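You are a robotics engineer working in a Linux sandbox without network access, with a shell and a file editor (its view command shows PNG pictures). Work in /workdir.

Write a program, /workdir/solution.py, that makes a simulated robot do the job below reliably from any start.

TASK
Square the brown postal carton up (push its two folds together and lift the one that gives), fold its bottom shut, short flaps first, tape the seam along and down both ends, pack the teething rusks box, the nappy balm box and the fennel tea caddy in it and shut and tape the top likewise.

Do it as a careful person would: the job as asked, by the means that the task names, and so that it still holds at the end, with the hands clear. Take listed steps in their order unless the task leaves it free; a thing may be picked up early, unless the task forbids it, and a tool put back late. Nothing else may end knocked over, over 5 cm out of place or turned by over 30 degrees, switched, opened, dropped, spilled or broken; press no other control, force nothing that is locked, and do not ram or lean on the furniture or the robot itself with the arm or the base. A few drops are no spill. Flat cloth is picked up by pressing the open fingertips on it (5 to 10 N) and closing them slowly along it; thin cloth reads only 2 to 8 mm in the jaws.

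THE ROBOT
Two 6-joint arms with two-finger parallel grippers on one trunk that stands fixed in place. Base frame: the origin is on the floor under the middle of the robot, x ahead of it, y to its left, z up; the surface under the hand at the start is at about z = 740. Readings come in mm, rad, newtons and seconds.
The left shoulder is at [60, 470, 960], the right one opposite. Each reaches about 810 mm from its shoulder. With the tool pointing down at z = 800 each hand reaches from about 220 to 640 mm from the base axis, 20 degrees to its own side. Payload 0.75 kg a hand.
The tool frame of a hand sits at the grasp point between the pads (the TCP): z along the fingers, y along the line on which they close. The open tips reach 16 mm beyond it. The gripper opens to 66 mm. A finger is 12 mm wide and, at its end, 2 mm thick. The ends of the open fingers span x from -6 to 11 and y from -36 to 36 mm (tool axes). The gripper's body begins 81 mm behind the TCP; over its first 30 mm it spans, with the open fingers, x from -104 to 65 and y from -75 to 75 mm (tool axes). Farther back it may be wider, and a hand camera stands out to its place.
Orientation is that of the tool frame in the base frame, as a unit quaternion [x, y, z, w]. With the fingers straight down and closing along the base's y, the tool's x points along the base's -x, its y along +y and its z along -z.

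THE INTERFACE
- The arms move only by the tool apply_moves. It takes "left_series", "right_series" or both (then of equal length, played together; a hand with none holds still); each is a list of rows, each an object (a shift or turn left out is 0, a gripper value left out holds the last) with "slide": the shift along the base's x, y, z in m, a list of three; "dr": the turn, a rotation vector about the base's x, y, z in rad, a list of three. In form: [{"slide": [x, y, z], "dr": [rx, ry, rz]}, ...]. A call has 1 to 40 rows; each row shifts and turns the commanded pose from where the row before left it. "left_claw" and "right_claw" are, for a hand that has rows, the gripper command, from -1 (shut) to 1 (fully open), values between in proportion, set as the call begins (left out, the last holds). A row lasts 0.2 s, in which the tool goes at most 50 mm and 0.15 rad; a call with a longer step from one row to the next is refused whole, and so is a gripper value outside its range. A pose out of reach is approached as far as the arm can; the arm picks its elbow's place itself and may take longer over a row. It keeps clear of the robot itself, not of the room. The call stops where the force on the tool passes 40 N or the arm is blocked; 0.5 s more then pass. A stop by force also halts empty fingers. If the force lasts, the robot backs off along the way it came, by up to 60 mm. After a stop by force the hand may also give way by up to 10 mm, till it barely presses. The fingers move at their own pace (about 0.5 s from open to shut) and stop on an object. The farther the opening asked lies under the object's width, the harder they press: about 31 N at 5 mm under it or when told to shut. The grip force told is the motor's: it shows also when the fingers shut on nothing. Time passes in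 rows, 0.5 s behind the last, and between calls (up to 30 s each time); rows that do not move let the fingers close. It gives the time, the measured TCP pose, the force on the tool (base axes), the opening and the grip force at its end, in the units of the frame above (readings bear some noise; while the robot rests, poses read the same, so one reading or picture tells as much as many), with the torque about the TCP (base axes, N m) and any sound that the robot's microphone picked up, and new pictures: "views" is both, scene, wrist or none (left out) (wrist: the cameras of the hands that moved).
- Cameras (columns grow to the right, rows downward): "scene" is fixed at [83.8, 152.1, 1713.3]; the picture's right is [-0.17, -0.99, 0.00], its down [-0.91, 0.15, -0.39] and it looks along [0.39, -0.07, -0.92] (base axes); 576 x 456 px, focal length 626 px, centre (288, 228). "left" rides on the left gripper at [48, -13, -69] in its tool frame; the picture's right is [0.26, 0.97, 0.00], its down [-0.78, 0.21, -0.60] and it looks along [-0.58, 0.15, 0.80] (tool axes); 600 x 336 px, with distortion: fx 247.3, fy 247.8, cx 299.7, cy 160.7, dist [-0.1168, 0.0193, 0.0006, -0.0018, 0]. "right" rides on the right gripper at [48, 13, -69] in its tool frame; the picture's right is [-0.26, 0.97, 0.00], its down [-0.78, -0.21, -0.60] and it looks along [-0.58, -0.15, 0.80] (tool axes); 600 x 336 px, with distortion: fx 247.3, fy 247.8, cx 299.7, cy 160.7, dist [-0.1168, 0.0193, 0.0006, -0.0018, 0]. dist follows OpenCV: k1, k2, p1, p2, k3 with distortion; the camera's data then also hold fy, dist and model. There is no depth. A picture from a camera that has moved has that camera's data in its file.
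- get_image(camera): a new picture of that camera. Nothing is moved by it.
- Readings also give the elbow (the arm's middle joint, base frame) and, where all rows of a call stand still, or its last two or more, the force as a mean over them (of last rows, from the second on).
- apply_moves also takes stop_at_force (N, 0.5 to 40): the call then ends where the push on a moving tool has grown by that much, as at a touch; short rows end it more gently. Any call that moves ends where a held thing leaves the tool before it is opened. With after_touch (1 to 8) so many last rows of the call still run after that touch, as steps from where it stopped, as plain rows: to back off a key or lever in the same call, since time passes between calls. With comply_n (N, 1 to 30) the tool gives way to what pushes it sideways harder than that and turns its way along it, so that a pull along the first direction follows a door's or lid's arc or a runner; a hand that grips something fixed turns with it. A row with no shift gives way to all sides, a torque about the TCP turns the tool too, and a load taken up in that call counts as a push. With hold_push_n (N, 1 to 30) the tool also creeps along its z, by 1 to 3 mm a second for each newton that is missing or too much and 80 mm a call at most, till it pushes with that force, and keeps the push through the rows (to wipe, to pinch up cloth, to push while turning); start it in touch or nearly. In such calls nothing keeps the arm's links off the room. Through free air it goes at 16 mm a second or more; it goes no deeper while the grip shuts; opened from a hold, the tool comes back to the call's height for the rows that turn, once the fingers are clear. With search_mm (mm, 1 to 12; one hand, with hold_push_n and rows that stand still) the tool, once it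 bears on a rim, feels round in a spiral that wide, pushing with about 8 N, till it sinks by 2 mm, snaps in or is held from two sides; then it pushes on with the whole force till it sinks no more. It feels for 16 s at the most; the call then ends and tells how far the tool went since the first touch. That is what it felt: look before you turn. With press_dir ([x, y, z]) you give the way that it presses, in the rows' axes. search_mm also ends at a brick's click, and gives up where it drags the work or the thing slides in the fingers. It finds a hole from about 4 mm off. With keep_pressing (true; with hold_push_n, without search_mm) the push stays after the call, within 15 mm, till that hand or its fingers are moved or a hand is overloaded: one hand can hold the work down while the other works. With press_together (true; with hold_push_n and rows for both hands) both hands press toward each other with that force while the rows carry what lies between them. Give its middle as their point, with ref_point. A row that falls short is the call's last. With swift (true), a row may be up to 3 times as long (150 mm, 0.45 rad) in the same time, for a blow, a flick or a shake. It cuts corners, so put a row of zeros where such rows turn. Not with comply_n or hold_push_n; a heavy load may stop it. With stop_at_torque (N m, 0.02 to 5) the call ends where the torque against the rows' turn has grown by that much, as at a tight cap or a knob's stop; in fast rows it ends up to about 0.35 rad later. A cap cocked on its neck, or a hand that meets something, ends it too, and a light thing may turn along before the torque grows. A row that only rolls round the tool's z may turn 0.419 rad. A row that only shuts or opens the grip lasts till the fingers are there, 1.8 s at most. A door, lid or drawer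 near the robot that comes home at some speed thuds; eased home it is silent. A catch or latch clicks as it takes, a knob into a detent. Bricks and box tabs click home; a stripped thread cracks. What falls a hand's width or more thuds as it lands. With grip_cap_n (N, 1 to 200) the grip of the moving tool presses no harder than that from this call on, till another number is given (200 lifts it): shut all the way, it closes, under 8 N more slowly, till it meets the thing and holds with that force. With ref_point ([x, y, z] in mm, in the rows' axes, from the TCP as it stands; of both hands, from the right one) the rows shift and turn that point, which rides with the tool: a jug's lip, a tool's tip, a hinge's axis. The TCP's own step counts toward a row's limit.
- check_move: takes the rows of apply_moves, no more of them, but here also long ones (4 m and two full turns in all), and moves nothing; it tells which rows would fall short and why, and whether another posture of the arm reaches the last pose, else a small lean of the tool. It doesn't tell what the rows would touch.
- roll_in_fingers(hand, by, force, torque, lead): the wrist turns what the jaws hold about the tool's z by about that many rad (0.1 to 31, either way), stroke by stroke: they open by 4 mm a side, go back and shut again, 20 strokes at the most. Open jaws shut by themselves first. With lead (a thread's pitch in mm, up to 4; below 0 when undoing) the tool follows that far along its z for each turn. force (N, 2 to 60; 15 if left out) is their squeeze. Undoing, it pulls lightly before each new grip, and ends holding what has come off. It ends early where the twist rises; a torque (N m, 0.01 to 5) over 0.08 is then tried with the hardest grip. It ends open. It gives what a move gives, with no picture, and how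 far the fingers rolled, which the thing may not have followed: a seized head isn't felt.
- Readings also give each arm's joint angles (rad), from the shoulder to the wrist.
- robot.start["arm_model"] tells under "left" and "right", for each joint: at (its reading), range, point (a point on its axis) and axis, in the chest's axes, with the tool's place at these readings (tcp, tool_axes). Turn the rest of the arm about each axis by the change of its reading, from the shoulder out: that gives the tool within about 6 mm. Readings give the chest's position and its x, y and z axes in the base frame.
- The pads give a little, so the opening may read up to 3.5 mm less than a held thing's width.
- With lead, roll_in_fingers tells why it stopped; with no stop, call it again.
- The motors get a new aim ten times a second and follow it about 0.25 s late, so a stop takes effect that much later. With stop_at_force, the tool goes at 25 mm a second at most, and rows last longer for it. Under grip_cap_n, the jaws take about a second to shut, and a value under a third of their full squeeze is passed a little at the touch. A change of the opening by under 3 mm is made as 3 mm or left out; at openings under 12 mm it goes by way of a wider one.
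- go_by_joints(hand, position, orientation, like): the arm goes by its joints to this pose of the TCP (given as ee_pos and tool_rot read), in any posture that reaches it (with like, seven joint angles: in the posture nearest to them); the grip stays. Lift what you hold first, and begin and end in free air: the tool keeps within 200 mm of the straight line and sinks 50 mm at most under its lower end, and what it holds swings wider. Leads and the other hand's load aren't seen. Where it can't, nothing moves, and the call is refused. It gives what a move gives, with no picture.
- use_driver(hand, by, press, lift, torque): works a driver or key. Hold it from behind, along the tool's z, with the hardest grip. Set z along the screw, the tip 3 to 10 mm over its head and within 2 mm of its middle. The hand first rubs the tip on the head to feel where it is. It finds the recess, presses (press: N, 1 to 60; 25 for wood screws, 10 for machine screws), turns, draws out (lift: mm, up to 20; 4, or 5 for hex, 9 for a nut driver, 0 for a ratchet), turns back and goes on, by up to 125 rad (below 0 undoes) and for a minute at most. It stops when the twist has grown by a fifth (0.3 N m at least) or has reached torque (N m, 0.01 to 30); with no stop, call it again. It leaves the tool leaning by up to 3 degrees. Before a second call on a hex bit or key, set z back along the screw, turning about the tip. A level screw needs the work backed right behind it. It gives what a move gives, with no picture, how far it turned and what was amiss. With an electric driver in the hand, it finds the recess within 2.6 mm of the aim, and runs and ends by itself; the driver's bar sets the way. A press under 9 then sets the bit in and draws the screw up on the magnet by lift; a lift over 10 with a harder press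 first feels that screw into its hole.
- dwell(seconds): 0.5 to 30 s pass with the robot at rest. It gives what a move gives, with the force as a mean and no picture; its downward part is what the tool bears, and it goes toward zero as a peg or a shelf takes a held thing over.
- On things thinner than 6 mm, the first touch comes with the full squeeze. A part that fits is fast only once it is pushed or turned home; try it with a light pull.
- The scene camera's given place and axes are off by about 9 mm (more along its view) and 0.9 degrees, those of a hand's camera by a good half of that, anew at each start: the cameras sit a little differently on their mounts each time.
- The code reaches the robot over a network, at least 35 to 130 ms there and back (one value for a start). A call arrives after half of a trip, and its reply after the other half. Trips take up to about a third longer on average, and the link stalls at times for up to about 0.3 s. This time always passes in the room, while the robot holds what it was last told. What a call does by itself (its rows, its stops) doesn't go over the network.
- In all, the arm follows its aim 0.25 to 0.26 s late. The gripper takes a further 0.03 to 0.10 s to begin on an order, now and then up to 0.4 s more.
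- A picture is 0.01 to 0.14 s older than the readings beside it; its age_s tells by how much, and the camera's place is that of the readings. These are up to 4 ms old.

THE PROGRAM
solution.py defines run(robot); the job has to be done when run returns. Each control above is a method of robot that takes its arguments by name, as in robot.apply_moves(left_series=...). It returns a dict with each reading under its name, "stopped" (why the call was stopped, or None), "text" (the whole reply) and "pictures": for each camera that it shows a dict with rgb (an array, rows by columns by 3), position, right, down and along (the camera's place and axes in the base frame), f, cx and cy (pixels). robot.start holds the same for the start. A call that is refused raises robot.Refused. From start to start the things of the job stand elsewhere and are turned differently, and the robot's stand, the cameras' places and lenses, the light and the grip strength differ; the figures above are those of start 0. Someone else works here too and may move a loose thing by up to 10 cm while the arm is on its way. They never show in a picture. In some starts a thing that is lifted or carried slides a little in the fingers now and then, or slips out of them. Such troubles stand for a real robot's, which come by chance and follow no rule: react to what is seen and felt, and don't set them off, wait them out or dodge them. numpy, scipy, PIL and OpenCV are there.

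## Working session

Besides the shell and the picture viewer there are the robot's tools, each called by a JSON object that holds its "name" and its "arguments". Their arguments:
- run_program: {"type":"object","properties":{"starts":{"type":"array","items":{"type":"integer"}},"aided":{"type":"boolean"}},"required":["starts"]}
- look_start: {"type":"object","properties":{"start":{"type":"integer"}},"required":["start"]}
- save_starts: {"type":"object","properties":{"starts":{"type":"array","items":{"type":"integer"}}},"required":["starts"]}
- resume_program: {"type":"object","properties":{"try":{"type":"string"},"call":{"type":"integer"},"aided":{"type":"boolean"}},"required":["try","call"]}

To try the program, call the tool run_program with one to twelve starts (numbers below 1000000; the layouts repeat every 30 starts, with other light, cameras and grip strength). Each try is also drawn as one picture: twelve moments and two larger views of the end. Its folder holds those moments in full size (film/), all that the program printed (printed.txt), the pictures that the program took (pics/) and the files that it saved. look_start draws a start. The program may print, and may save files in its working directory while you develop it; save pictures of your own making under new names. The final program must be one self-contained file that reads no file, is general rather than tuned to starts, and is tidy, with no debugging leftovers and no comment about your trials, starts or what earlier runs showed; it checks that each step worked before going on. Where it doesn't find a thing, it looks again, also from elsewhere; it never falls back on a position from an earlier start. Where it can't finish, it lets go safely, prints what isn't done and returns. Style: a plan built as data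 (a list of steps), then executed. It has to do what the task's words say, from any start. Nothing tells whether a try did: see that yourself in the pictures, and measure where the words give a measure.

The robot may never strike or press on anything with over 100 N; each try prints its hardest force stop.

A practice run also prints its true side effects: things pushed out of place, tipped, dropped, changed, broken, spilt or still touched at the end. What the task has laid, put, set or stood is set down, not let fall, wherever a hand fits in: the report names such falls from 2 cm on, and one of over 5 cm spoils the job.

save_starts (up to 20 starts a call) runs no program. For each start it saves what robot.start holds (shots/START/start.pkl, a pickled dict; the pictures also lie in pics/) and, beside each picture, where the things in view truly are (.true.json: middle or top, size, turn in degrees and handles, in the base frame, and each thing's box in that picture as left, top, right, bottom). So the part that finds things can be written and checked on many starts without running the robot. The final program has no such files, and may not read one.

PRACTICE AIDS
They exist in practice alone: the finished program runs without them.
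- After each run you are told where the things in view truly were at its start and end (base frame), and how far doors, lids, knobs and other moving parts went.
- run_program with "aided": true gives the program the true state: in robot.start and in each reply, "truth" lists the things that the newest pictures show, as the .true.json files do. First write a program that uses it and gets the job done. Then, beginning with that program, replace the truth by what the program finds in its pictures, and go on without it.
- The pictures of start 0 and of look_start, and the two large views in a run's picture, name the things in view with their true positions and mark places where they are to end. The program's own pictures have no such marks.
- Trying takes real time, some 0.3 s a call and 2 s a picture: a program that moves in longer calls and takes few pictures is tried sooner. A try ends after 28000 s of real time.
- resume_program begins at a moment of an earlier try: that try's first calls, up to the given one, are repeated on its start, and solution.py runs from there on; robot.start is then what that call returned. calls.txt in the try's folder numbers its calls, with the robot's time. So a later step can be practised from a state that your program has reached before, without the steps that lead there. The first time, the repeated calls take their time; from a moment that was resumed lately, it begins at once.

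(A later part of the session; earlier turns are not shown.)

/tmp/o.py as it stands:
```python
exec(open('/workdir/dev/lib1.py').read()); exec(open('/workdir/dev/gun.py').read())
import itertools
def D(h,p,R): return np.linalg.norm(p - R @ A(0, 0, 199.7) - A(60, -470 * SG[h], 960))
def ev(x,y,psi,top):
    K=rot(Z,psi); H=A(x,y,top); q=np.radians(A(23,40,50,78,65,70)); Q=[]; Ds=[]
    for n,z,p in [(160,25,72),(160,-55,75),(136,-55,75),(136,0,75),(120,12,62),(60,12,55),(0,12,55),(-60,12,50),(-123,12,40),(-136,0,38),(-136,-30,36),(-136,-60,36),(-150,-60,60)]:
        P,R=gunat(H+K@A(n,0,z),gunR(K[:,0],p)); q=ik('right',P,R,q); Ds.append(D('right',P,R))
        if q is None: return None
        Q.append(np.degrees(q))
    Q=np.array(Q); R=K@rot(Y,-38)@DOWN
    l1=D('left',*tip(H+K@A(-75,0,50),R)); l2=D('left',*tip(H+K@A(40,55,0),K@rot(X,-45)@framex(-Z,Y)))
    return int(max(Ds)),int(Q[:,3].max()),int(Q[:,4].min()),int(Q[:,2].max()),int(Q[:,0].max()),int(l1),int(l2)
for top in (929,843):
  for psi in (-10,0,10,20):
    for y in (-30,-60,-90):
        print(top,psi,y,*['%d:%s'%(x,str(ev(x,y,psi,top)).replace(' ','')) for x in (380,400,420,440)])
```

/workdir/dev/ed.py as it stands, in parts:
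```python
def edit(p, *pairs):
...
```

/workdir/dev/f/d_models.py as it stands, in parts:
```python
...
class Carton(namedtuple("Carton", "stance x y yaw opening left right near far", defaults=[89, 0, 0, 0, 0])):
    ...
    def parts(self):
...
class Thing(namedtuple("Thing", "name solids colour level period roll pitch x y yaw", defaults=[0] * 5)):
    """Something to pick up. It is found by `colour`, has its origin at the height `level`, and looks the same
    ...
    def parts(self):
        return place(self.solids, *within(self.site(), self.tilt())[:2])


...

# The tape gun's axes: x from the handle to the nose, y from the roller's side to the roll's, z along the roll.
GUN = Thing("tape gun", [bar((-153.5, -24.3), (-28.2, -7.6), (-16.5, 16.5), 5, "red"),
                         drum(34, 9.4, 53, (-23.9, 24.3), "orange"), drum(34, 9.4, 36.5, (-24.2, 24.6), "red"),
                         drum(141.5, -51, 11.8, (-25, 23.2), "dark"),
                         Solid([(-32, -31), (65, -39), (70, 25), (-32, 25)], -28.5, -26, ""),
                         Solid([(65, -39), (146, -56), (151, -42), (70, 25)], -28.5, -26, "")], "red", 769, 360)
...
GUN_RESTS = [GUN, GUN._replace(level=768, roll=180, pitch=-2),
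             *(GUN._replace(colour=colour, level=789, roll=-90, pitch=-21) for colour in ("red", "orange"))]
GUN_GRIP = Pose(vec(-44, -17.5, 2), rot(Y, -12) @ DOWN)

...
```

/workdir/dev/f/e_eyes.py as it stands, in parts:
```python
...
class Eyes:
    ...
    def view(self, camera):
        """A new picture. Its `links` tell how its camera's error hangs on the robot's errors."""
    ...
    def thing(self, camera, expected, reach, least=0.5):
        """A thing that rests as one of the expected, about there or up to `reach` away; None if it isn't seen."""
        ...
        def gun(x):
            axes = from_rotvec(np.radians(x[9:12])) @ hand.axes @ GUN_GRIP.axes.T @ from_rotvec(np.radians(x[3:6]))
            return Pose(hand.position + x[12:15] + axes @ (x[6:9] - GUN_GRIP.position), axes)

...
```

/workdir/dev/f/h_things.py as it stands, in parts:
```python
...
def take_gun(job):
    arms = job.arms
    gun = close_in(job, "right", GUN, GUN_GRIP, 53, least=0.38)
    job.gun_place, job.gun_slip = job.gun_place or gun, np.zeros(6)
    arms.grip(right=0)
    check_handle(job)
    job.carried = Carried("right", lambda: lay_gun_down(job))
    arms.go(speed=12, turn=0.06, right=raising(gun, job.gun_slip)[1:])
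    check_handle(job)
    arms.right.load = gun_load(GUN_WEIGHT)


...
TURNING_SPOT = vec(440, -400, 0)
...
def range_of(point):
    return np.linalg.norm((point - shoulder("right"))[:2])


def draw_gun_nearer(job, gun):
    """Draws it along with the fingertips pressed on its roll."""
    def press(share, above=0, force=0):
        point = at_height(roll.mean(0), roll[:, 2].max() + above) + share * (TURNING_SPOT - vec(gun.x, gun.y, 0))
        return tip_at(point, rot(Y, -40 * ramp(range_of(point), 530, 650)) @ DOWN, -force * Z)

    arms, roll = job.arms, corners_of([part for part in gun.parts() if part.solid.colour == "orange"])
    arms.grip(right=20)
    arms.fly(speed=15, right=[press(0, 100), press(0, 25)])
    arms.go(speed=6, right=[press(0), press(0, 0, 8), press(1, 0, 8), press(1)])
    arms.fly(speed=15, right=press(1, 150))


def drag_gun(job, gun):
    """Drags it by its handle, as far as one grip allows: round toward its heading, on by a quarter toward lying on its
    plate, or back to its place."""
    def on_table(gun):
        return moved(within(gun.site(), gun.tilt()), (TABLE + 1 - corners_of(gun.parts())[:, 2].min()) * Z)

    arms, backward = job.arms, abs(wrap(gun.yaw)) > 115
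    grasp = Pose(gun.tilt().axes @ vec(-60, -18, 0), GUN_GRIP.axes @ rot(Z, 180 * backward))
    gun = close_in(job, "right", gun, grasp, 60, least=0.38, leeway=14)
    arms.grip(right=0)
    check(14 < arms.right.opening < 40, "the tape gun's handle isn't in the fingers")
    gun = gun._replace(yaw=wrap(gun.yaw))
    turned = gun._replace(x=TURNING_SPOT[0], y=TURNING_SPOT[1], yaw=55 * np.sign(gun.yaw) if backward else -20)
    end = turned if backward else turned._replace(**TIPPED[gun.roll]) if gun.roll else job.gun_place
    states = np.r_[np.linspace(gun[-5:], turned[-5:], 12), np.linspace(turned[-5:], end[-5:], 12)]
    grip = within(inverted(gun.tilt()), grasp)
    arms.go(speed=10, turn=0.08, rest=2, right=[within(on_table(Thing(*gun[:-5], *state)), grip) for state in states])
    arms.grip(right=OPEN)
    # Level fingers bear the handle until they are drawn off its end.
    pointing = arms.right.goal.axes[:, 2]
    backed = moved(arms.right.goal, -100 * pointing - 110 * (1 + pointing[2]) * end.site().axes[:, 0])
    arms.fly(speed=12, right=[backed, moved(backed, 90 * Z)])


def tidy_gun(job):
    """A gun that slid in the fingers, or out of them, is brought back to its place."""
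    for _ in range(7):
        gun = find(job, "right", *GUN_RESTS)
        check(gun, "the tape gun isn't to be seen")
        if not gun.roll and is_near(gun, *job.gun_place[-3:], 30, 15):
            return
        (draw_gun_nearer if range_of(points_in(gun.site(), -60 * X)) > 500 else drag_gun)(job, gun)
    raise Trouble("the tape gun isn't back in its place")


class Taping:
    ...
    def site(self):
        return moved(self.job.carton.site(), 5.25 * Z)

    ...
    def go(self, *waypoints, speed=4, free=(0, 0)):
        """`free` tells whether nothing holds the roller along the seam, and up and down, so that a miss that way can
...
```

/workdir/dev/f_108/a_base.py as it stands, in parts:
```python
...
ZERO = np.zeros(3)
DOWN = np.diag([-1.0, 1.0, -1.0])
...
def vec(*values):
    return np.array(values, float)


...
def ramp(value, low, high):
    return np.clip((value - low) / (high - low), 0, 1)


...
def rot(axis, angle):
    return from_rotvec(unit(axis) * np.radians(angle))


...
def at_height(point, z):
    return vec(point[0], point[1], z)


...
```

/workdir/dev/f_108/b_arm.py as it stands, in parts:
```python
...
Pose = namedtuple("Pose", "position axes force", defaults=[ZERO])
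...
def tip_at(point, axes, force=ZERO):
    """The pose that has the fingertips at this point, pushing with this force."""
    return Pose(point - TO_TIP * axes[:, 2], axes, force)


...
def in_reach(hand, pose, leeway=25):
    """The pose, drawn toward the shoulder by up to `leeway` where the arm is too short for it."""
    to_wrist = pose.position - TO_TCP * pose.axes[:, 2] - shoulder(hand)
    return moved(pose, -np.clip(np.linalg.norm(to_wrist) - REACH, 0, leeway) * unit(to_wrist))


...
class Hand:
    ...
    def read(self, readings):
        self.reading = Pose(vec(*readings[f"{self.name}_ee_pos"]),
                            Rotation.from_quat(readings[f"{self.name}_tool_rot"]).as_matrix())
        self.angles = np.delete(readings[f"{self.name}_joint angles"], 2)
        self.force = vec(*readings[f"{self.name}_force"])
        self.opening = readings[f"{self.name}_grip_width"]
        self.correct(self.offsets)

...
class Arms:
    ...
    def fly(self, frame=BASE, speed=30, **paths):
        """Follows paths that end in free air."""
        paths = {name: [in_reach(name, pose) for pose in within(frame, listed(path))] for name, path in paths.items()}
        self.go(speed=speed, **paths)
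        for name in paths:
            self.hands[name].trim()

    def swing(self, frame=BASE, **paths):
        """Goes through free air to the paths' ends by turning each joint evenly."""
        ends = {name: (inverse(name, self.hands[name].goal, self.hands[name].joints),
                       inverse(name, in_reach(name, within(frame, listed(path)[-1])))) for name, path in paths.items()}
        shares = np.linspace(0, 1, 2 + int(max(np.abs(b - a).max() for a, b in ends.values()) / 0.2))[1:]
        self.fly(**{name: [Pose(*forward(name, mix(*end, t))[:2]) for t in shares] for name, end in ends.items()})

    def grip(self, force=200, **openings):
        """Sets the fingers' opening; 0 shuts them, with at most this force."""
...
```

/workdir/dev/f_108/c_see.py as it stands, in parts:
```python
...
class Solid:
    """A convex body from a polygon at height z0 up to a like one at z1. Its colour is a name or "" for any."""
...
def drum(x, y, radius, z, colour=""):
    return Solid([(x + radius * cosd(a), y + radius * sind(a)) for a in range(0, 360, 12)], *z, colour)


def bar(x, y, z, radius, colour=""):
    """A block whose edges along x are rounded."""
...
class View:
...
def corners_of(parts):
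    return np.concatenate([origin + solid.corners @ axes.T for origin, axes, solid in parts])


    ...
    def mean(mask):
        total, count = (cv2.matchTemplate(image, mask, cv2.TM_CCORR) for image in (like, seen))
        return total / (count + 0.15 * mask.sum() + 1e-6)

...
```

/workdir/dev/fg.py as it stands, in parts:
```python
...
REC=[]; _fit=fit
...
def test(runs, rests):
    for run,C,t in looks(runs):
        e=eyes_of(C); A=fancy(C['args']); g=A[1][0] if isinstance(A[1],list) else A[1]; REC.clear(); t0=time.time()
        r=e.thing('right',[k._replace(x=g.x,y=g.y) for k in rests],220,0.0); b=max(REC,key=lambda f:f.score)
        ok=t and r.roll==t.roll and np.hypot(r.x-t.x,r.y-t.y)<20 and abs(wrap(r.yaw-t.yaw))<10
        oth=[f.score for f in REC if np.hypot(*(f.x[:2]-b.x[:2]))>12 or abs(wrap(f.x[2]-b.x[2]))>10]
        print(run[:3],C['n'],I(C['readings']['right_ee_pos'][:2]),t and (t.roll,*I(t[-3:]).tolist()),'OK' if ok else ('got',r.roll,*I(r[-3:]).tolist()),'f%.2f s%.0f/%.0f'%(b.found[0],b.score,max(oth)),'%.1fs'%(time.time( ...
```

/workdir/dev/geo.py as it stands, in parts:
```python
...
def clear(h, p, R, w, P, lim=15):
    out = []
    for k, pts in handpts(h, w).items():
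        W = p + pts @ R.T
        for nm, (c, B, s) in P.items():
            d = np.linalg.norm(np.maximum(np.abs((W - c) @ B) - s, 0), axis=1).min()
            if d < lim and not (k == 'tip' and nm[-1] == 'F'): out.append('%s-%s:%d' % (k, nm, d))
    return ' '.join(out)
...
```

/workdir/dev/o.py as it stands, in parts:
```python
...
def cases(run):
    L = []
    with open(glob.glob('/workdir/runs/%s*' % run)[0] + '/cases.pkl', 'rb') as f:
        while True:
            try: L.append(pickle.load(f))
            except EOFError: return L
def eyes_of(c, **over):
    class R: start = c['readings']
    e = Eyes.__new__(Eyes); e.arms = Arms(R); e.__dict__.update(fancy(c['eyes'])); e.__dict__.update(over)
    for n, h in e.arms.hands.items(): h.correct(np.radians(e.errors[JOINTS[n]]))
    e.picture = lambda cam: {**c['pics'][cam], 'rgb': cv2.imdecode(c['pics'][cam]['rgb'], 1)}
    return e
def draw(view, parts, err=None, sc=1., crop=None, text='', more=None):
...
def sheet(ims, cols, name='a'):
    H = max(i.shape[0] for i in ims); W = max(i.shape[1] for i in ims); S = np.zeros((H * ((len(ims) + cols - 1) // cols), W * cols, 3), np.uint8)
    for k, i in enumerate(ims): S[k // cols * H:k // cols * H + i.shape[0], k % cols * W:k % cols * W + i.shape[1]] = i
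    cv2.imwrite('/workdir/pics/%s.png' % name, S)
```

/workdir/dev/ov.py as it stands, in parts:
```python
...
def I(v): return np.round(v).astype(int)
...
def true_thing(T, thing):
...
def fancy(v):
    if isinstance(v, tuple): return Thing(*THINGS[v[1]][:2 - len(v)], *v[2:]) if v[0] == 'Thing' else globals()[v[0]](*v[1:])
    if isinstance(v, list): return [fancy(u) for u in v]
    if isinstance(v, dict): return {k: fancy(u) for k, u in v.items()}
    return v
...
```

{"name": "resume_program", "arguments": {"try": "runs/108_start158", "call": 151, "aided": true}}

```text
start 158: the program ran to its end; ended at 804 s after 193 calls; force stops 0; side effects: parcel back bottom is still touched; parcel front bottom is still touched; picture: runs/118_start158/film.png
truly, at the start (base frame, mm): brown postal carton middle [434.0, 19.0, 742.0], turned -74.0 degrees; teething rusks box middle [552.0, 276.0, 779.0], turned -96.0 degrees; brown postal carton inside top [391.0, 6.0, 828.0], turned -74.0 degrees; nappy balm box middle [378.0, 293.0, 761.0], turned -92.0 degrees; fennel tea caddy middle [465.0, 284.0, 780.0], turned -96.0 degrees; brown postal carton back bottom flap middle [392.0, -171.0, 752.0], turned to 0.0 degrees (shut 90.0, open 0.0); brown postal carton front bottom flap middle [344.0, -8.0, 742.0], turned to 0.0 degrees (shut 90.0, open 0.0); brown postal carton left bottom flap middle [338.0, 27.0, 749.0], turned to 0.0 degrees (shut 90.0, open 0.0); cream goods tray middle [467.0, 284.0, 747.0], turned -96.0 degrees; brown postal carton back wall middle [482.0, -144.0, 752.0], turned to 178.0 degrees (shut 90.0, open 0.0); brown postal carton left wall middle [424.0, 52.0, 749.0], turned to 2.0 degrees (shut 90.0, open 0.0);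 brown postal carton back top flap middle [572.0, -118.0, 752.0], turned to 0.0 degrees (shut 90.0, open 0.0); brown postal carton front top flap middle [524.0, 45.0, 742.0], turned to 0.0 degrees (shut 90.0, open 0.0); brown postal carton left top flap middle [510.0, 78.0, 749.0], turned to 0.0 degrees (shut 90.0, open 0.0); red tape gun middle [405.0, -388.0, 769.0], turned 32.0 degrees; postal carton leaflet middle [758.0, -88.0, 873.0], turned -80.0 degrees
truly, at the end (base frame, mm): brown postal carton middle [371.0, 12.0, 876.0], turned -169.0 degrees; teething rusks box middle [552.0, 276.0, 779.0], turned -96.0 degrees; brown postal carton inside top [388.0, -73.0, 921.0], turned -169.0 degrees; nappy balm box middle [378.0, 293.0, 761.0], turned -92.0 degrees; fennel tea caddy middle [465.0, 284.0, 780.0], turned -96.0 degrees; brown postal carton right bottom flap middle [307.0, -90.0, 919.0], turned to 95.9 degrees (shut 90.0, open 0.0); brown postal carton right wall middle [265.0, -97.0, 876.0], turned to 87.8 degrees (shut 90.0, open 0.0); brown postal carton front bottom flap middle [379.0, -30.0, 927.0], turned to 90.4 degrees (shut 90.0, open 0.0); brown postal carton back bottom flap middle [390.0, -117.0, 927.0], turned to 90.4 degrees (shut 90.0, open 0.0); brown postal carton back wall middle [398.0, -159.0, 876.0], turned to 92.2 degrees (shut 90.0, open 0.0); brown postal carton left bottom flap middle [462.0, -57.0, 918.0], turned to 96.6 degrees (shut 90.0, open 0.0); brown postal carton right top flap middle [265.0, -96.0, 786.0], turned to 0.0 degrees (shut 90.0, open 0.0); brown postal carton front top flap middle [371.0, 12.0, 783.0], turned to 0.3 degrees (shut 90.0, open 0.0); brown postal carton back top flap middle [398.0, -159.0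, 783.0], turned to 0.5 degrees (shut 90.0, open 0.0); brown postal carton left wall middle [504.0, -50.0, 876.0], turned to 87.8 degrees (shut 90.0, open 0.0); brown postal carton left top flap middle [504.0, -50.0, 787.0], turned to -0.0 degrees (shut 90.0, open 0.0)
truly, parts that move: brown postal carton back bottom flap turns from 90 (shut) to 0 (open) degrees: 0 at the start, 0 to 90.4 on the way, 90.4 at the end; brown postal carton front bottom flap turns from 90 (shut) to 0 (open) degrees: 0 at the start, 0 to 90.4 on the way, 90.4 at the end; brown postal carton left bottom flap turns from 90 (shut) to 0 (open) degrees: 0 at the start, 0 to 96.7 on the way, 96.6 at the end; brown postal carton back wall turns from 90 (shut) to 0 (open) degrees: 178 at the start, 92.2 to 178 on the way, 92.2 at the end; brown postal carton left wall turns from 90 (shut) to 0 (open) degrees: 2 at the start, 2 to 87.8 on the way, 87.8 at the end; brown postal carton back top flap turns from 90 (shut) to 0 (open) degrees: 0 at the start, 0 to 1.1 on the way, 0.5 at the end; brown postal carton front top flap turns from 90 (shut) to 0 (open) degrees: 0 at the start, -0.1 to 0.3 on the way, 0.3 at the end; brown postal carton left top flap turns from 90 (shut) to 0 (open) degrees: 0 at the start, 0 to 0 on the way, -0 at the end
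```

```bash
cd /workdir; dev/G 118
```

```text
DROPPED
(1 unseen) 173 [665 -493 -152] err [-3.1 -0.8 2.7] roll 180 180 (176, 767.0, 761.0)
181 [452 -445 162] err [-6.9 0.9 0.2] roll 180 180 (180, 769.0, 769.0)
200 [444 -398 54] err [-2.3 1.2 0.2] roll 180 180 (176, 767.0, 761.0)
219 [330 -405 -6] err [-2.3 -2.6 -0.2] roll -90 -90 (90, 788.0, 768.0)
238 [424 -424 -26] err [-3.6 -4.1 -0.1] roll 0 0 (0, 769.0, 769.0)
256 [408 -388 32] err [-5. -1.1 -0.5] roll 0 0 (0, 769.0, 769.0)
271 HEARD thud
DROPPED
(1 unseen) 278 [546 -399 -171] err [-9.9 -3.9 0.6] roll -90 -90 (90, 789.0, 772.0)
(3 unseen) 291 [551 -402 -176] err [-8.6 -4.9 -0.2] roll -90 -90 (90, 789.0, 772.0)
(3 unseen) 304 [557 -403 -177] err [-9.6 -4.9 -0.4] roll -90 -90 (90, 789.0, 772.0)
(1 unseen) 313 [565 -402 179] err [-24.3 -3.9 -0.6] roll -90 -90 (90, 789.0, 772.0)
(1 unseen) 322 [574 -403 178] err [-11.7 -3.6 -0.6] roll -90 -90 (90, 789.0, 772.0)
(1 unseen) 331 [586 -404 177] err [-13.4 -3.3 0.4] roll -90 -90 (90, 789.0, 772.0)
(1 unseen) 340 [602 -404 177] err [-15. -4.9 0.1] roll -90 -90 (90, 789.0, 772.0)
TROUBLE the isn't back in its place
FAILED SystemError('halt') [('run', 2147), ('run', 1954), ('succeeds', 1937), ('action', 2123)]
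```

```bash
cd /workdir; cat > /tmp/e.py <<'E'
exec(open('dev/ed.py').read())
edit('h_things.py', ('def draw_gun_nearer', 'def drag_gun'), '''def shove_gun(job, gun):
    """With the fingertips on its roll: draws a lying gun nearer, or pushes a standing one over onto its plate."""
    def tips(shift, above, force=0):
        point = at_height(roll.mean(0), roll[:, 2].max() + above) + shift
        return tip_at(point, rot(Y, -40 * ramp(range_of(point), 530, 650)) @ DOWN, -force * Z)

    arms, roll = job.arms, corners_of([part for part in gun.parts() if part.solid.colour == "orange"])
    first, last, level, push = ZERO, TURNING_SPOT - vec(gun.x, gun.y, 0), 0, 8
    if gun.roll == -90:
        first, last, level, push = 55 * gun.site().axes[:, 1], -45 * gun.site().axes[:, 1], -25, 0
    arms.grip(right=20)
    arms.fly(speed=15, right=[tips(first, 100), tips(first, 25)])
    arms.go(speed=6, right=[tips(first, level), tips(first, level, push), tips(last, level, push), tips(last, level)])
    arms.fly(speed=15, right=tips(last, 150))


''', "(draw_gun_nearer if", "(shove_gun if")
E
python3 /tmp/e.py; dev/B from=108_start158:9 drops=8 seed=6 halt=1
```

```text
resume /workdir/runs/108_start158 call 151
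```

{"name": "resume_program", "arguments": {"try": "runs/108_start158", "call": 151, "aided": true}}

```text
start 158: the program ran to its end; ended at 957 s after 313 calls; force stops 0; side effects: parcel back bottom is still touched; parcel front bottom is still touched; picture: runs/119_start158/film.png
truly, at the start (base frame, mm): brown postal carton middle [434.0, 19.0, 742.0], turned -74.0 degrees; teething rusks box middle [552.0, 276.0, 779.0], turned -96.0 degrees; brown postal carton inside top [391.0, 6.0, 828.0], turned -74.0 degrees; nappy balm box middle [378.0, 293.0, 761.0], turned -92.0 degrees; fennel tea caddy middle [465.0, 284.0, 780.0], turned -96.0 degrees; brown postal carton back bottom flap middle [392.0, -171.0, 752.0], turned to 0.0 degrees (shut 90.0, open 0.0); brown postal carton front bottom flap middle [344.0, -8.0, 742.0], turned to 0.0 degrees (shut 90.0, open 0.0); brown postal carton left bottom flap middle [338.0, 27.0, 749.0], turned to 0.0 degrees (shut 90.0, open 0.0); cream goods tray middle [467.0, 284.0, 747.0], turned -96.0 degrees; brown postal carton back wall middle [482.0, -144.0, 752.0], turned to 178.0 degrees (shut 90.0, open 0.0); brown postal carton left wall middle [424.0, 52.0, 749.0], turned to 2.0 degrees (shut 90.0, open 0.0); brown postal carton back top flap middle [572.0, -118.0, 752.0], turned to 0.0 degrees (shut 90.0, open 0.0); brown postal carton front top flap middle [524.0, 45.0, 742.0], turned to 0.0 degrees (shut 90.0, open 0.0); brown postal carton left top flap middle [510.0, 78.0, 749.0], turned to 0.0 degrees (shut 90.0, open 0.0); red tape gun middle [405.0, -388.0, 769.0], turned 32.0 degrees; postal carton leaflet middle [758.0, -88.0, 873.0], turned -80.0 degrees
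truly, at the end (base frame, mm): brown postal carton middle [371.0, 14.0, 876.0], turned -169.0 degrees; teething rusks box middle [552.0, 276.0, 779.0], turned -96.0 degrees; brown postal carton inside top [387.0, -72.0, 921.0], turned -169.0 degrees; nappy balm box middle [378.0, 293.0, 761.0], turned -92.0 degrees; fennel tea caddy middle [465.0, 284.0, 780.0], turned -96.0 degrees; brown postal carton right bottom flap middle [307.0, -89.0, 919.0], turned to 95.8 degrees (shut 90.0, open 0.0); brown postal carton right wall middle [264.0, -95.0, 876.0], turned to 87.7 degrees (shut 90.0, open 0.0); brown postal carton front bottom flap middle [379.0, -29.0, 927.0], turned to 90.4 degrees (shut 90.0, open 0.0); brown postal carton back bottom flap middle [389.0, -116.0, 927.0], turned to 90.4 degrees (shut 90.0, open 0.0); brown postal carton back wall middle [397.0, -158.0, 876.0], turned to 92.3 degrees (shut 90.0, open 0.0); brown postal carton left bottom flap middle [461.0, -56.0, 918.0], turned to 96.6 degrees (shut 90.0, open 0.0); brown postal carton right top flap middle [264.0, -95.0, 786.0], turned to 0.0 degrees (shut 90.0, open 0.0); brown postal carton front top flap middle [371.0, 13.0, 783.0], turned to 0.8 degrees (shut 90.0, open 0.0); brown postal carton back top flap middle [397.0, -158.0, 783.0], turned to -0.1 degrees (shut 90.0, open 0.0); brown postal carton left wall middle [504.0, -49.0, 876.0], turned to 87.7 degrees (shut 90.0, open 0.0); red tape gun middle [624.0, -350.0, 812.0], turned -163.0 degrees
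truly, parts that move: brown postal carton back bottom flap turns from 90 (shut) to 0 (open) degrees: 0 at the start, 0 to 90.4 on the way, 90.4 at the end; brown postal carton front bottom flap turns from 90 (shut) to 0 (open) degrees: 0 at the start, 0 to 90.4 on the way, 90.4 at the end; brown postal carton left bottom flap turns from 90 (shut) to 0 (open) degrees: 0 at the start, 0 to 96.7 on the way, 96.6 at the end; brown postal carton back wall turns from 90 (shut) to 0 (open) degrees: 178 at the start, 92.2 to 178 on the way, 92.3 at the end; brown postal carton left wall turns from 90 (shut) to 0 (open) degrees: 2 at the start, 2 to 87.8 on the way, 87.7 at the end; brown postal carton back top flap turns from 90 (shut) to 0 (open) degrees: 0 at the start, -0.2 to 1.2 on the way, -0.1 at the end; brown postal carton front top flap turns from 90 (shut) to 0 (open) degrees: 0 at the start, -0.3 to 1 on the way, 0.8 at the end; brown postal carton left top flap turns from 90 (shut) to 0 (open) degrees: 0 at the start, 0 to 0 on the way, -0 at the end
```

```bash
cd /workdir; dev/G 119
```

```text
166 HEARD thud
DROPPED
171 [463 -419 -172] err [-8.3 0.1 -1. ] roll -90 -90 (90, 789.0, 772.0)
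190 [444 -399 -54] err [0.4 -1.6 0. ] roll -90 -90 (90, 789.0, 772.0)
208 [420 -422 -23] err [0.3 -0.9 -0.4] roll 0 0 (0, 769.0, 769.0)
226 [404 -388 33] err [-2.8 1.7 -0.7] roll 0 0 (0, 769.0, 769.0)
241 HEARD thud
DROPPED
246 [430 -392 -152] err [-5.4 0.4 -0.5] roll -90 -90 (90, 789.0, 772.0)
264 [443 -400 -54] err [-0.1 -2.7 -0.9] roll -90 -90 (90, 789.0, 772.0)
282 [420 -422 -21] err [0.2 -0.5 -0.5] roll 0 0 (0, 769.0, 769.0)
300 [404 -387 33] err [-2.6 1.7 -1. ] roll 0 0 (0, 769.0, 769.0)
DROPPED
317 STOP stopped in row 3 (right hand): the held thing left the tool; the commanded pose is now the
321 [486 -266 -141] err [-12.3 -0.7 12.5] roll 0 0 (0, 769.0, 769.0)
328 [455 -391 -140] err [-7.7 -3.3 -1.9] roll 0 0 (0, 769.0, 769.0)
346 [442 -399 -54] err [-5. -2.6 -1.4] roll 0 0 (0, 769.0, 769.0)
364 [406 -386 33] err [-5. -0.5 -1.6] roll 0 0 (0, 769.0, 769.0)
DROPPED
(6 unseen) 396 [634 -351 -171] err [-60.4 4.4 340.8] roll -90 0 (90, 789.0, 772.0)
(5 unseen) 413 [490 -390 16] roll None -90 None
(15 unseen) TROUBLE the fingers don't get round the tape gun
FAILED SystemError('halt') [('run', 2150), ('run', 1957), ('succeeds', 1940), ('action', 2126)]
```

```bash
cd /workdir; cat > /tmp/t.py <<'E'
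exec(open('/workdir/dev/fg.py').read())
ims=[]
for C in cases('119'):
    if C['kind']!='thing' or not 380<C['n']<=396: continue
    e=eyes_of(C); A=fancy(C['args']); t=true_thing(C['T'],GUN) or t; REC.clear()
    r=e.thing('right',A[1],220,0.0); b=max(REC,key=lambda f:f.score); s=(b.found[0],b.score)
    e=eyes_of(C); REC.clear(); r2=e.thing('right',[t],20,0.0); b=REC[0]
    print(C['n'],r.roll,I(r[-3:]),'f%.2f s%.1f'%s,'| from truth',I(b.x[:3]),'f%.2f s%.1f'%(b.found[0],b.score))
    v=eyes_of(C).view('right'); ims.append(draw(v,t.parts(),text=C['n'],more=r.parts()))
sheet(ims[:2]+ims[3:],2)
E
python3 /tmp/t.py; sed -n '/^def fit/,$p' dev/f/c_see.py | sed '/^def search/,$d'
```

```text
384 -90 [ 570 -383  171] f0.22 s-5.8 | from truth [ 626 -357 -170] f0.53 s-1.4
386 -90 [ 735 -168  123] f0.33 s-1.4 | from truth [ 627 -357 -171] f0.67 s2.5
388 0 [ 594 -253  160] f0.22 s-0.9 | from truth [ 626 -352 -167] f0.62 s0.1
390 -90 [ 499 -119   21] f0.19 s-4.3 | from truth [ 624 -355 -169] f0.69 s1.7
392 180 [ 770 -142   99] f0.44 s-2.4 | from truth [ 629 -356 -171] f0.56 s0.2
394 -90 [ 686 -343   18] f0.13 s-1.8 | from truth [ 632 -354 -172] f0.66 s0.0
396 0 [ 574 -347  170] f0.50 s-0.1 | from truth [ 634 -352 -172] f0.00 s-0.1
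def fit(views, model, guess, cov, start=None):
    """Moves a model's parameters, known with this covariance, until its edges lie on those in the pictures.

    model(x) gives the parts, and `views` maps the place in x of each camera's error to its view. The result has the
    parameters, their covariance, the share of the outline that was found in each view, and a score to compare by."""
    variances, directions = np.linalg.eigh(cov)
    root = (directions * np.sqrt(np.abs(variances)))[:, variances > 1e-8]
    strayed = np.linalg.pinv(root) @ ((guess if start is None else start) - guess)
    random, count = np.random.default_rng(0), len(strayed)
    for farthest, tries, spacing in ((45, 120, 8), (10, 10, 5), (4, 1, 5))[0 if start is None else 1:]:
        x = guess + root @ strayed
        parts, nudged = model(x), [(near, model(near)) for near in x + 0.05 * root.T]
        rows = []
        for k, view in views.items():
            ends, share, normal, colours = outline(view, parts, x[k:k + 6], spacing)
            if len(ends):
                pixels = view.project(points_on(parts, ends, share), x[k:k + 6])
                shifted = vec(*[view.project(points_on(other, ends, share), near[k:k + 6]) for near, other in nudged])
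                slopes = ((shifted - pixels) * normal).sum(2).T / 0.05
                reach = np.clip(2.5 * np.sqrt((slopes ** 2).sum(1).mean()), 4, farthest)
                rows.append((slopes, *steps_near(view, pixels, normal, colours, reach), np.full(len(ends), reach),
                             (colours != "") | (colours == "").all(), np.full(len(ends), k)))
        if not rows:
            return Fit(guess, cov, np.zeros(len(views)), 0.0)
        slopes, steps, clear, reach, rim, source = map(np.concatenate, zip(*rows))
        weight = np.where(rim, 1, 0.5) / 6
        products = (slopes[:, :, None] * slopes[:, None]).reshape(len(slopes), -1)
        moves = random.normal(size=(tries, count))
        moves *= np.minimum(1, 0.6 * reach.max() / np.sqrt(((moves @ slopes.T) ** 2).mean(1) + 1e-9))[:, None]
        moves[0] = 0
        for width in np.geomspace(max(1.5, reach.max() / 4), 1.2, 12):
            miss = steps - (moves @ slopes.T)[..., None]
            pull = clear * np.exp(-0.5 * (miss / width) ** 2)
            support = pull.sum(2)
            pull *= (weight / (support + 0.2) / width ** 2)[..., None]
            curvature = (pull.sum(2) @ products).reshape(tries, count, -1) + np.eye(count)
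            moves += np.linalg.solve(curvature, ((pull * miss).sum(2) @ slopes - strayed - moves)[..., None])[..., 0]
        scores = np.log1p(support / 0.2) @ weight - 0.5 * ((strayed + moves) ** 2).sum(1)
        best = np.argmax(scores)
        strayed = strayed + moves[best]
    found = vec(*[((support[best] > 0.15) & rim)[source == k].sum() / max(1, rim[source == k].sum()) for k in views])
    score = scores[best] - 0.8 * weight.sum()
    return Fit(guess + root @ strayed, root @ np.linalg.inv(curvature[best]) @ root.T, found, score)
```

View /workdir/pics/a.png

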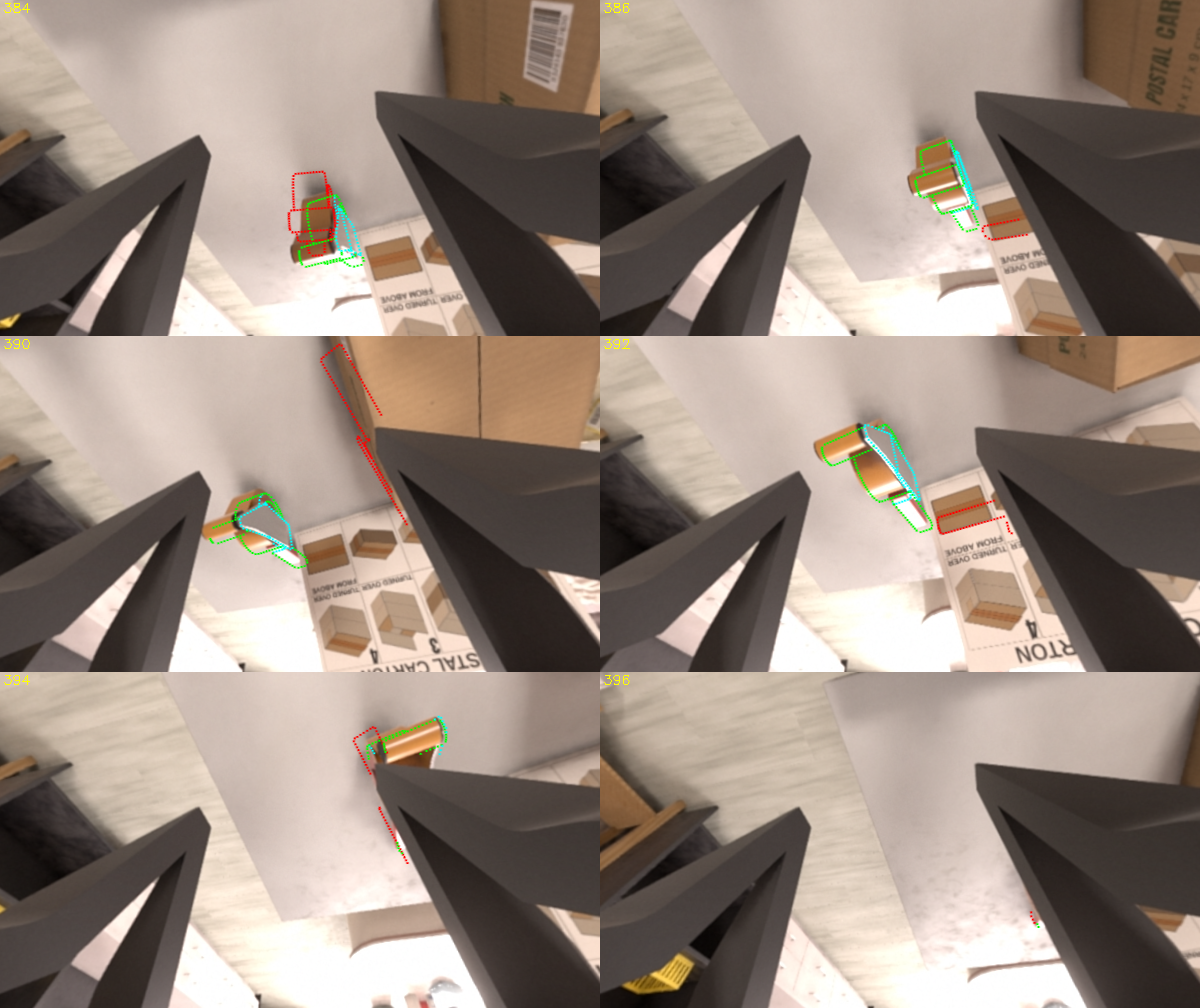

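```bash
cd /workdir; cat > /tmp/e.py <<'E'
exec(open('dev/ed.py').read())
edit('c_see.py', "max(1, rim[source == k].sum()) for k in views])", "max(12, rim[source == k].sum()) for k in views])")
E
python3 /tmp/e.py; grep -n "max(12" dev/f/c_see.py | awk '{print length($0)}'; cat > /tmp/t.py <<'E'
exec(open('/workdir/dev/fg.py').read())
R=list(GUN_RESTS); R[3]=R[3]._replace(solids=[s._replace(colour='orange') if s.colour=='dark' else s for s in GUN.solids])
_l=looks
def looks(runs):
    for run,C,t in _l(runs):
        if t and t.roll==-90 and t.x>540 and C['n']<400: yield run,C,t
test(['119','116','111'], R)
E
python3 /tmp/t.py 2>&1
```

```text
122
Traceback (most recent call last):
  File "/tmp/t.py", line 2, in <module>
    R=list(GUN_RESTS); R[3]=R[3]._replace(solids=[s._replace(colour='orange') if s.colour=='dark' else s for s in GUN.solids])
                                                  ^^^^^^^^^^
AttributeError: 'Solid' object has no attribute '_replace'
```

```bash
cd /workdir; sed -n 1,175p dev/f/c_see.py
```

```text
# ---------------------------------------------------------------- fitting models to pictures

# Log colour ratios (red to green, green to blue) against the table's, and how far off that hue a pixel may be.
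TINTS = {
    "kraft": ((0.17, 0.245), 0.35),
    "red": ((0.75, 0.06), 0.25),
    "orange": ((0.32, 0.47), 0.25),
    "yellow": ((0.14, 0.72), 0.2),
    "green": ((-0.21, 0.33), 0.35),
    "blue": ((-0.25, -0.27), 0.35),
}


class Solid:
    """A convex body from a polygon at height z0 up to a like one at z1. Its colour is a name or "" for any."""

    def __init__(self, polygon, z0, z1, colour, top=None):
        count = len(polygon)
        low = np.c_[polygon, np.full(count, z0)]
        high = np.c_[polygon if top is None else top, np.full(count, z1)]
        self.colour = colour
        self.corners = np.r_[low, high].astype(float)
        self.middle = self.corners.mean(0)
        sides = np.cross(np.roll(low, -1, 0) - low, high - low)
        sides = sides / np.linalg.norm(sides, axis=1)[:, None] * np.sign(((low - self.middle) * sides).sum(1))[:, None]
        self.normals = np.r_[sides, [-Z, Z]]
        self.offsets = np.r_[(low * sides).sum(1), -z0, z1]
        i = np.arange(count)
        j = (i + 1) % count
        # An edge is given by its two corners and its two faces.
        self.edges = np.r_[np.c_[i, j, i, 0 * i + count], np.c_[i + count, j + count, i, 0 * i + count + 1],
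                           np.c_[j, j + count, i, j]]
        bent = (self.normals[self.edges[:, 2]] * self.normals[self.edges[:, 3]]).sum(1) < 0.5
        self.creased = bent & (np.ptp(self.corners, axis=0).min() > 8) & (colour != "dark")


Part = namedtuple("Part", "origin axes solid")


def rectangle(x, y):
    return [(x[0], y[0]), (x[1], y[0]), (x[1], y[1]), (x[0], y[1])]


def block(x, y, z, colour=""):
    return Solid(rectangle(x, y), *z, colour)


def drum(x, y, radius, z, colour=""):
    return Solid([(x + radius * cosd(a), y + radius * sind(a)) for a in range(0, 360, 12)], *z, colour)


def bar(x, y, z, radius, colour=""):
    """A block whose edges along x are rounded."""
    solid = Solid([(np.clip(999 * cosd(a), y[0] + radius, y[1] - radius) + radius * cosd(a),
                    np.clip(999 * sind(a), z[0] + radius, z[1] - radius) + radius * sind(a))
                   for a in range(15, 360, 30)], *x, colour)
    solid.corners, solid.normals = np.roll(solid.corners, 1, 1), np.roll(solid.normals, 1, 1)
    solid.middle = solid.corners.mean(0)
    return solid


def place(solids, origin, axes):
    return [Part(origin, axes, solid) for solid in solids]


def cast(parts, eye, rays):
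    """For each ray from the eye: the distance to the first part, that part's index (-1: none) and its normal there."""
    reach = np.full(len(rays), np.inf)
    which = np.full(len(rays), -1)
    normal = np.zeros((len(rays), 3))
    for k, (origin, axes, solid) in enumerate(parts):
        normals = solid.normals @ axes.T
        slope = rays @ normals.T
        t = (solid.offsets - normals @ (eye - origin)) / np.where(np.abs(slope) < 1e-9, 1e-9, slope)
        enter = np.where(slope < 0, t, -np.inf)
        first = enter.max(1)
        hit = (first < np.where(slope >= 0, t, np.inf).min(1)) & (first > 0) & (first < reach)
        reach[hit], which[hit], normal[hit] = first[hit], k, normals[enter.argmax(1)[hit]]
    return reach, which, normal


class View:
    """An undistorted picture with its camera. A camera's error is six numbers: a turn about `pivot` and a shift.
    `blind` lists the parts that hide something."""

    def __init__(self, picture, white=None):
        self.K = vec([picture["f"], 0, picture["cx"]], [0, picture.get("fy", picture["f"]), picture["cy"]], [0, 0, 1])
        self.rgb = np.ascontiguousarray(picture["rgb"])
        if picture.get("dist") is not None:
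            self.rgb = cv2.undistort(self.rgb, self.K, vec(*picture["dist"]))
        self.size = vec(*self.rgb.shape[1::-1])
        self.eye = self.pivot = vec(*picture["position"])
        self.axes = Rotation.from_matrix(np.c_[picture["right"], picture["down"], picture["along"]]).as_matrix()
        self.blind = []
        self.maps = {}
        logs = np.log(cv2.GaussianBlur(self.rgb.astype(np.float32), (0, 0), 0.7) + 6)
        self.light, self.warm, self.sunny = logs.mean(2), logs[..., 0] - logs[..., 1], logs[..., 1] - logs[..., 2]
        self.white = self.table_tint() if white is None else white
        self.warm -= self.white[0]
        self.sunny -= self.white[1]

    def table_tint(self):
        """The commonest tint among the brighter parts of the table top."""
        pixels = self.project(vec(*[(x, y, TABLE) for x in range(220, 640, 8) for y in range(-560, 500, 8)]))
        pixels = pixels[self.inside(pixels)]
        light = self.read(self.light, pixels)
        tints = np.c_[self.read(self.warm, pixels), self.read(self.sunny, pixels)][light >= np.median(light)]
        seed = tints[np.argsort(tints.sum(1))[len(tints) // 5]]
        for _ in range(4):
            seed = np.median(tints[np.linalg.norm(tints - seed, axis=1) < 0.08], axis=0)
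        return seed

    def camera(self, error=None):
        if error is None:
            return self.eye, self.axes
        turn = from_rotvec(np.radians(error[:3]))
        return self.pivot + turn @ (self.eye - self.pivot) + error[3:], turn @ self.axes

    def correct(self, error):
        self.eye, self.axes = self.camera(error)

    def into(self, frame, pivot):
        self.eye, self.axes, _ = within(frame, Pose(self.eye, self.axes))
        self.pivot = pivot

    def project(self, points, error=None):
        eye, axes = self.camera(error)
        seen = (points - eye) @ axes @ self.K.T
        return seen[..., :2] / np.maximum(seen[..., 2:], 1e-3)

    def rays(self, pixels, error=None):
        rays = np.c_[pixels, np.ones(len(pixels))] @ np.linalg.inv(self.K).T @ self.camera(error)[1].T
        return rays / np.linalg.norm(rays, axis=1)[:, None]

    def inside(self, pixels):
        return ((pixels > 3) & (pixels < self.size - 4)).all(-1)

    @staticmethod
    def read(image, pixels):
        grid = pixels.astype(np.float32).reshape(-1, pixels.shape[-2], 2)
        values = cv2.remap(image, grid[..., 0], grid[..., 1], cv2.INTER_LINEAR, borderMode=cv2.BORDER_REPLICATE)
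        return values.reshape(pixels.shape[:-1])

    def likeness(self, colour):
        """How much each pixel looks like that colour, from 0 to 1."""
        if colour == "dark":
            return -1.5 * self.light
        if colour not in self.maps:
            (a, b), wide = TINTS[colour]
            along = (self.warm * a + self.sunny * b) / (a * a + b * b)
            aside = np.abs(self.warm * b - self.sunny * a) / (a * a + b * b)
            like = ramp(along, 0, 1) * ramp(aside, 2 * wide, wide) * (ramp(along, 2.8, 2) if colour == "kraft" else 1)
            self.maps[colour] = like.astype(np.float32)
        return self.maps[colour]


def corners_of(parts):
    return np.concatenate([origin + solid.corners @ axes.T for origin, axes, solid in parts])


Outline = namedtuple("Outline", "ends share normal colour")


def points_on(parts, ends, share):
    corners = corners_of(parts)
    return corners[ends[:, 0]] + (corners[ends[:, 1]] - corners[ends[:, 0]]) * share[:, None]


def outline(view, parts, error, spacing):
    """Points on the visible edges: the edge's corners, how far along it, the outward normal in the picture, and the
    colour that ends there ("" where only the shading changes)."""
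    eye = view.camera(error)[0]
    edges, first = [], 0
    for k, (origin, axes, solid) in enumerate(parts):
        facing = solid.normals @ (axes.T @ (eye - origin)) > solid.offsets
```

```bash
cd /workdir; cat > /tmp/t.py <<'E'
exec(open('/workdir/dev/fg.py').read())
R=list(GUN_RESTS); S=list(GUN.solids); S[3]=drum(141.5, -51, 11.8, (-25, 23.2), "orange"); R[3]=R[3]._replace(solids=S)
_l=looks
def looks(runs):
    for run,C,t in _l(runs):
        if t and t.roll==-90 and t.x>540 and C['n']<400: yield run,C,t
test(['119','116','111','118'], R)
E
python3 /tmp/t.py 2>&1
```

```text
119 384 [ 296 -340] (-90, 634, -351, -171) ('got', -90, 611, -394, 163) f0.38 s-4/-5 2.0s
119 386 [ 384 -381] (-90, 634, -351, -171) OK f0.58 s1/-1 1.9s
119 388 [ 254 -445] (-90, 634, -351, -171) ('got', -90, 611, -369, -176) f0.61 s-0/-1 1.9s
119 390 [ 352 -218] (-90, 634, -351, -171) ('got', -90, 499, -119, 21) f0.19 s-4/-5 2.0s
119 392 [ 474 -300] (-90, 634, -351, -171) OK f0.60 s1/-2 2.0s
119 396 [ 230 -554] (-90, 634, -351, -171) ('got', 0, 574, -347, 170) f0.08 s-0/-0 1.8s
116 237 [ 294 -341] (-90, 611, -334, -178) ('got', -90, 586, -336, -177) f0.55 s-1/-4 1.8s
116 239 [ 383 -379] (-90, 611, -334, -178) ('got', 0, 647, -165, 122) f0.15 s-1/-1 1.8s
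116 241 [ 255 -445] (-90, 611, -334, -178) ('got', -90, 582, -339, -178) f0.57 s-1/-2 1.7s
116 243 [ 353 -221] (-90, 611, -334, -178) OK f0.66 s-1/-2 1.7s
116 245 [ 472 -299] (-90, 611, -334, -178) OK f0.84 s6/-2 1.8s
116 249 [ 234 -555] (-90, 611, -334, -178) ('got', -90, 395, -338, -90) f0.00 s-1/-2 1.8s
111 171 [ 295 -341] (-90, 631, -368, -178) ('got', -90, 611, -384, 170) f0.56 s-1/-2 1.9s
111 173 [ 384 -383] (-90, 631, -368, -178) OK f0.65 s1/-1 1.8s
111 175 [ 255 -443] (-90, 631, -368, -178) ('got', 0, 594, -244, 161) f0.17 s-0/-2 1.8s
111 177 [ 353 -219] (-90, 631, -368, -178) OK f0.82 s2/-1 1.9s
111 180 [ 297 -342] (-90, 631, -368, -178) ('got', -90, 610, -385, 170) f0.47 s-1/-3 2.0s
111 184 [ 254 -443] (-90, 631, -368, -178) ('got', 0, 594, -245, 160) f0.17 s-1/-1 1.9s
118 276 [ 296 -340] (-90, 546, -399, -171) ('got', -90, 476, -180, -41) f0.06 s-6/-6 1.9s
118 278 [ 384 -383] (-90, 546, -399, -171) OK f0.61 s3/-2 1.9s
118 285 [ 296 -341] (-90, 551, -402, -176) ('got', -90, 645, -205, 131) f0.05 s-5/-6 1.9s
118 287 [ 386 -382] (-90, 551, -402, -176) OK f0.79 s5/-1 1.9s
118 289 [ 256 -443] (-90, 551, -402, -176) ('got', 180, 594, -237, 170) f0.17 s-1/-1 1.8s
118 291 [ 355 -217] (-90, 551, -402, -176) OK f0.87 s3/-5 1.8s
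118 298 [ 296 -341] (-90, 557, -403, -177) ('got', 180, 455, -187, 1) f0.00 s-4/-5 1.8s
118 300 [ 385 -381] (-90, 557, -403, -177) OK f0.64 s4/-2 1.8s
118 302 [ 256 -442] (-90, 557, -403, -177) ('got', 0, 585, -253, 161) f0.17 s-1/-1 1.8s
118 304 [ 353 -218] (-90, 557, -403, -177) OK f0.86 s3/-1 1.8s
118 311 [ 296 -341] (-90, 565, -402, 179) ('got', 180, 455, -187, 1) f0.00 s-4/-4 1.8s
118 313 [ 383 -383] (-90, 565, -402, 179) OK f0.79 s7/-0 1.9s
118 320 [ 297 -339] (-90, 574, -403, 178) ('got', 180, 447, -187, 0) f0.00 s-4/-4 1.8s
118 322 [ 386 -380] (-90, 574, -403, 178) OK f0.79 s6/1 1.8s
118 329 [ 298 -342] (-90, 586, -404, 177) ('got', -90, 552, -431, 157) f0.44 s-4/-4 1.8s
118 331 [ 385 -382] (-90, 586, -404, 177) OK f0.77 s7/-1 1.8s
118 338 [ 299 -341] (-90, 602, -404, 177) ('got', -90, 565, -430, 159) f0.36 s-3/-4 1.8s
118 340 [ 386 -382] (-90, 602, -404, 177) ('got', -90, 573, -408, 177) f0.49 s0/-1 1.8s
```

```bash
cd /workdir; cat > /tmp/e.py <<'E'
exec(open('dev/ed.py').read())
edit('c_see.py', "    found = vec(*[((support[best] > 0.15) & rim)[source == k].sum() / max(12, rim[source == k].sum()) for k in views])\n",
"    found = vec(*[(support[best] > 0.15)[on].sum() / max(12, on.sum()) for on in (rim & (source == k) for k in views)])\n")
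edit('d_models.py', ("# The tape gun's axes", 'GUN_GRIP ='), '''
def gun_solids(roller_colour):
    """The tape gun's axes: x from the handle to the nose, y from the roller's side to the roll's, z along the roll."""
    return [bar((-153.5, -24.3), (-28.2, -7.6), (-16.5, 16.5), 5, "red"), drum(34, 9.4, 53, (-23.9, 24.3), "orange"),
            drum(34, 9.4, 36.5, (-24.2, 24.6), "red"), drum(141.5, -51, 11.8, (-25, 23.2), roller_colour),
            Solid([(-32, -31), (65, -39), (70, 25), (-32, 25)], -28.5, -26, ""),
            Solid([(65, -39), (146, -56), (151, -42), (70, 25)], -28.5, -26, "")]


# The gun lies on its plate. Once it has fallen, it may also lie plate up, or stand on its roll and its handle's end;
# the tape then covers the roller, and glare can hide the handle's colour.
GUN = Thing("tape gun", gun_solids("dark"), "red", 769, 360)
GUN_RESTS = [GUN, GUN._replace(level=768, roll=180, pitch=-2),
             *(Thing(GUN.name, gun_solids("orange"), colour, 789, 360, -90, -21) for colour in ("red", "orange"))]
''')
edit('h_things.py', '''    arms, roll = job.arms, corners_of([part for part in gun.parts() if part.solid.colour == "orange"])
''', '''    arms = job.arms
    arms.swing(right=in_reach("right", Pose(vec(gun.x - 150, gun.y + 20, 1050), DOWN), 200))
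    gun = job.eyes.thing("right", [gun], 60) or gun
    roll = corners_of(gun.parts()[1:2])
''')
E
python3 /tmp/e.py; awk 'length>120{print FILENAME": "FNR}' dev/f/*.py; dev/B from=108_start158:9 drops=8 seed=9 halt=1
```

```text
resume /workdir/runs/108_start158 call 151
```

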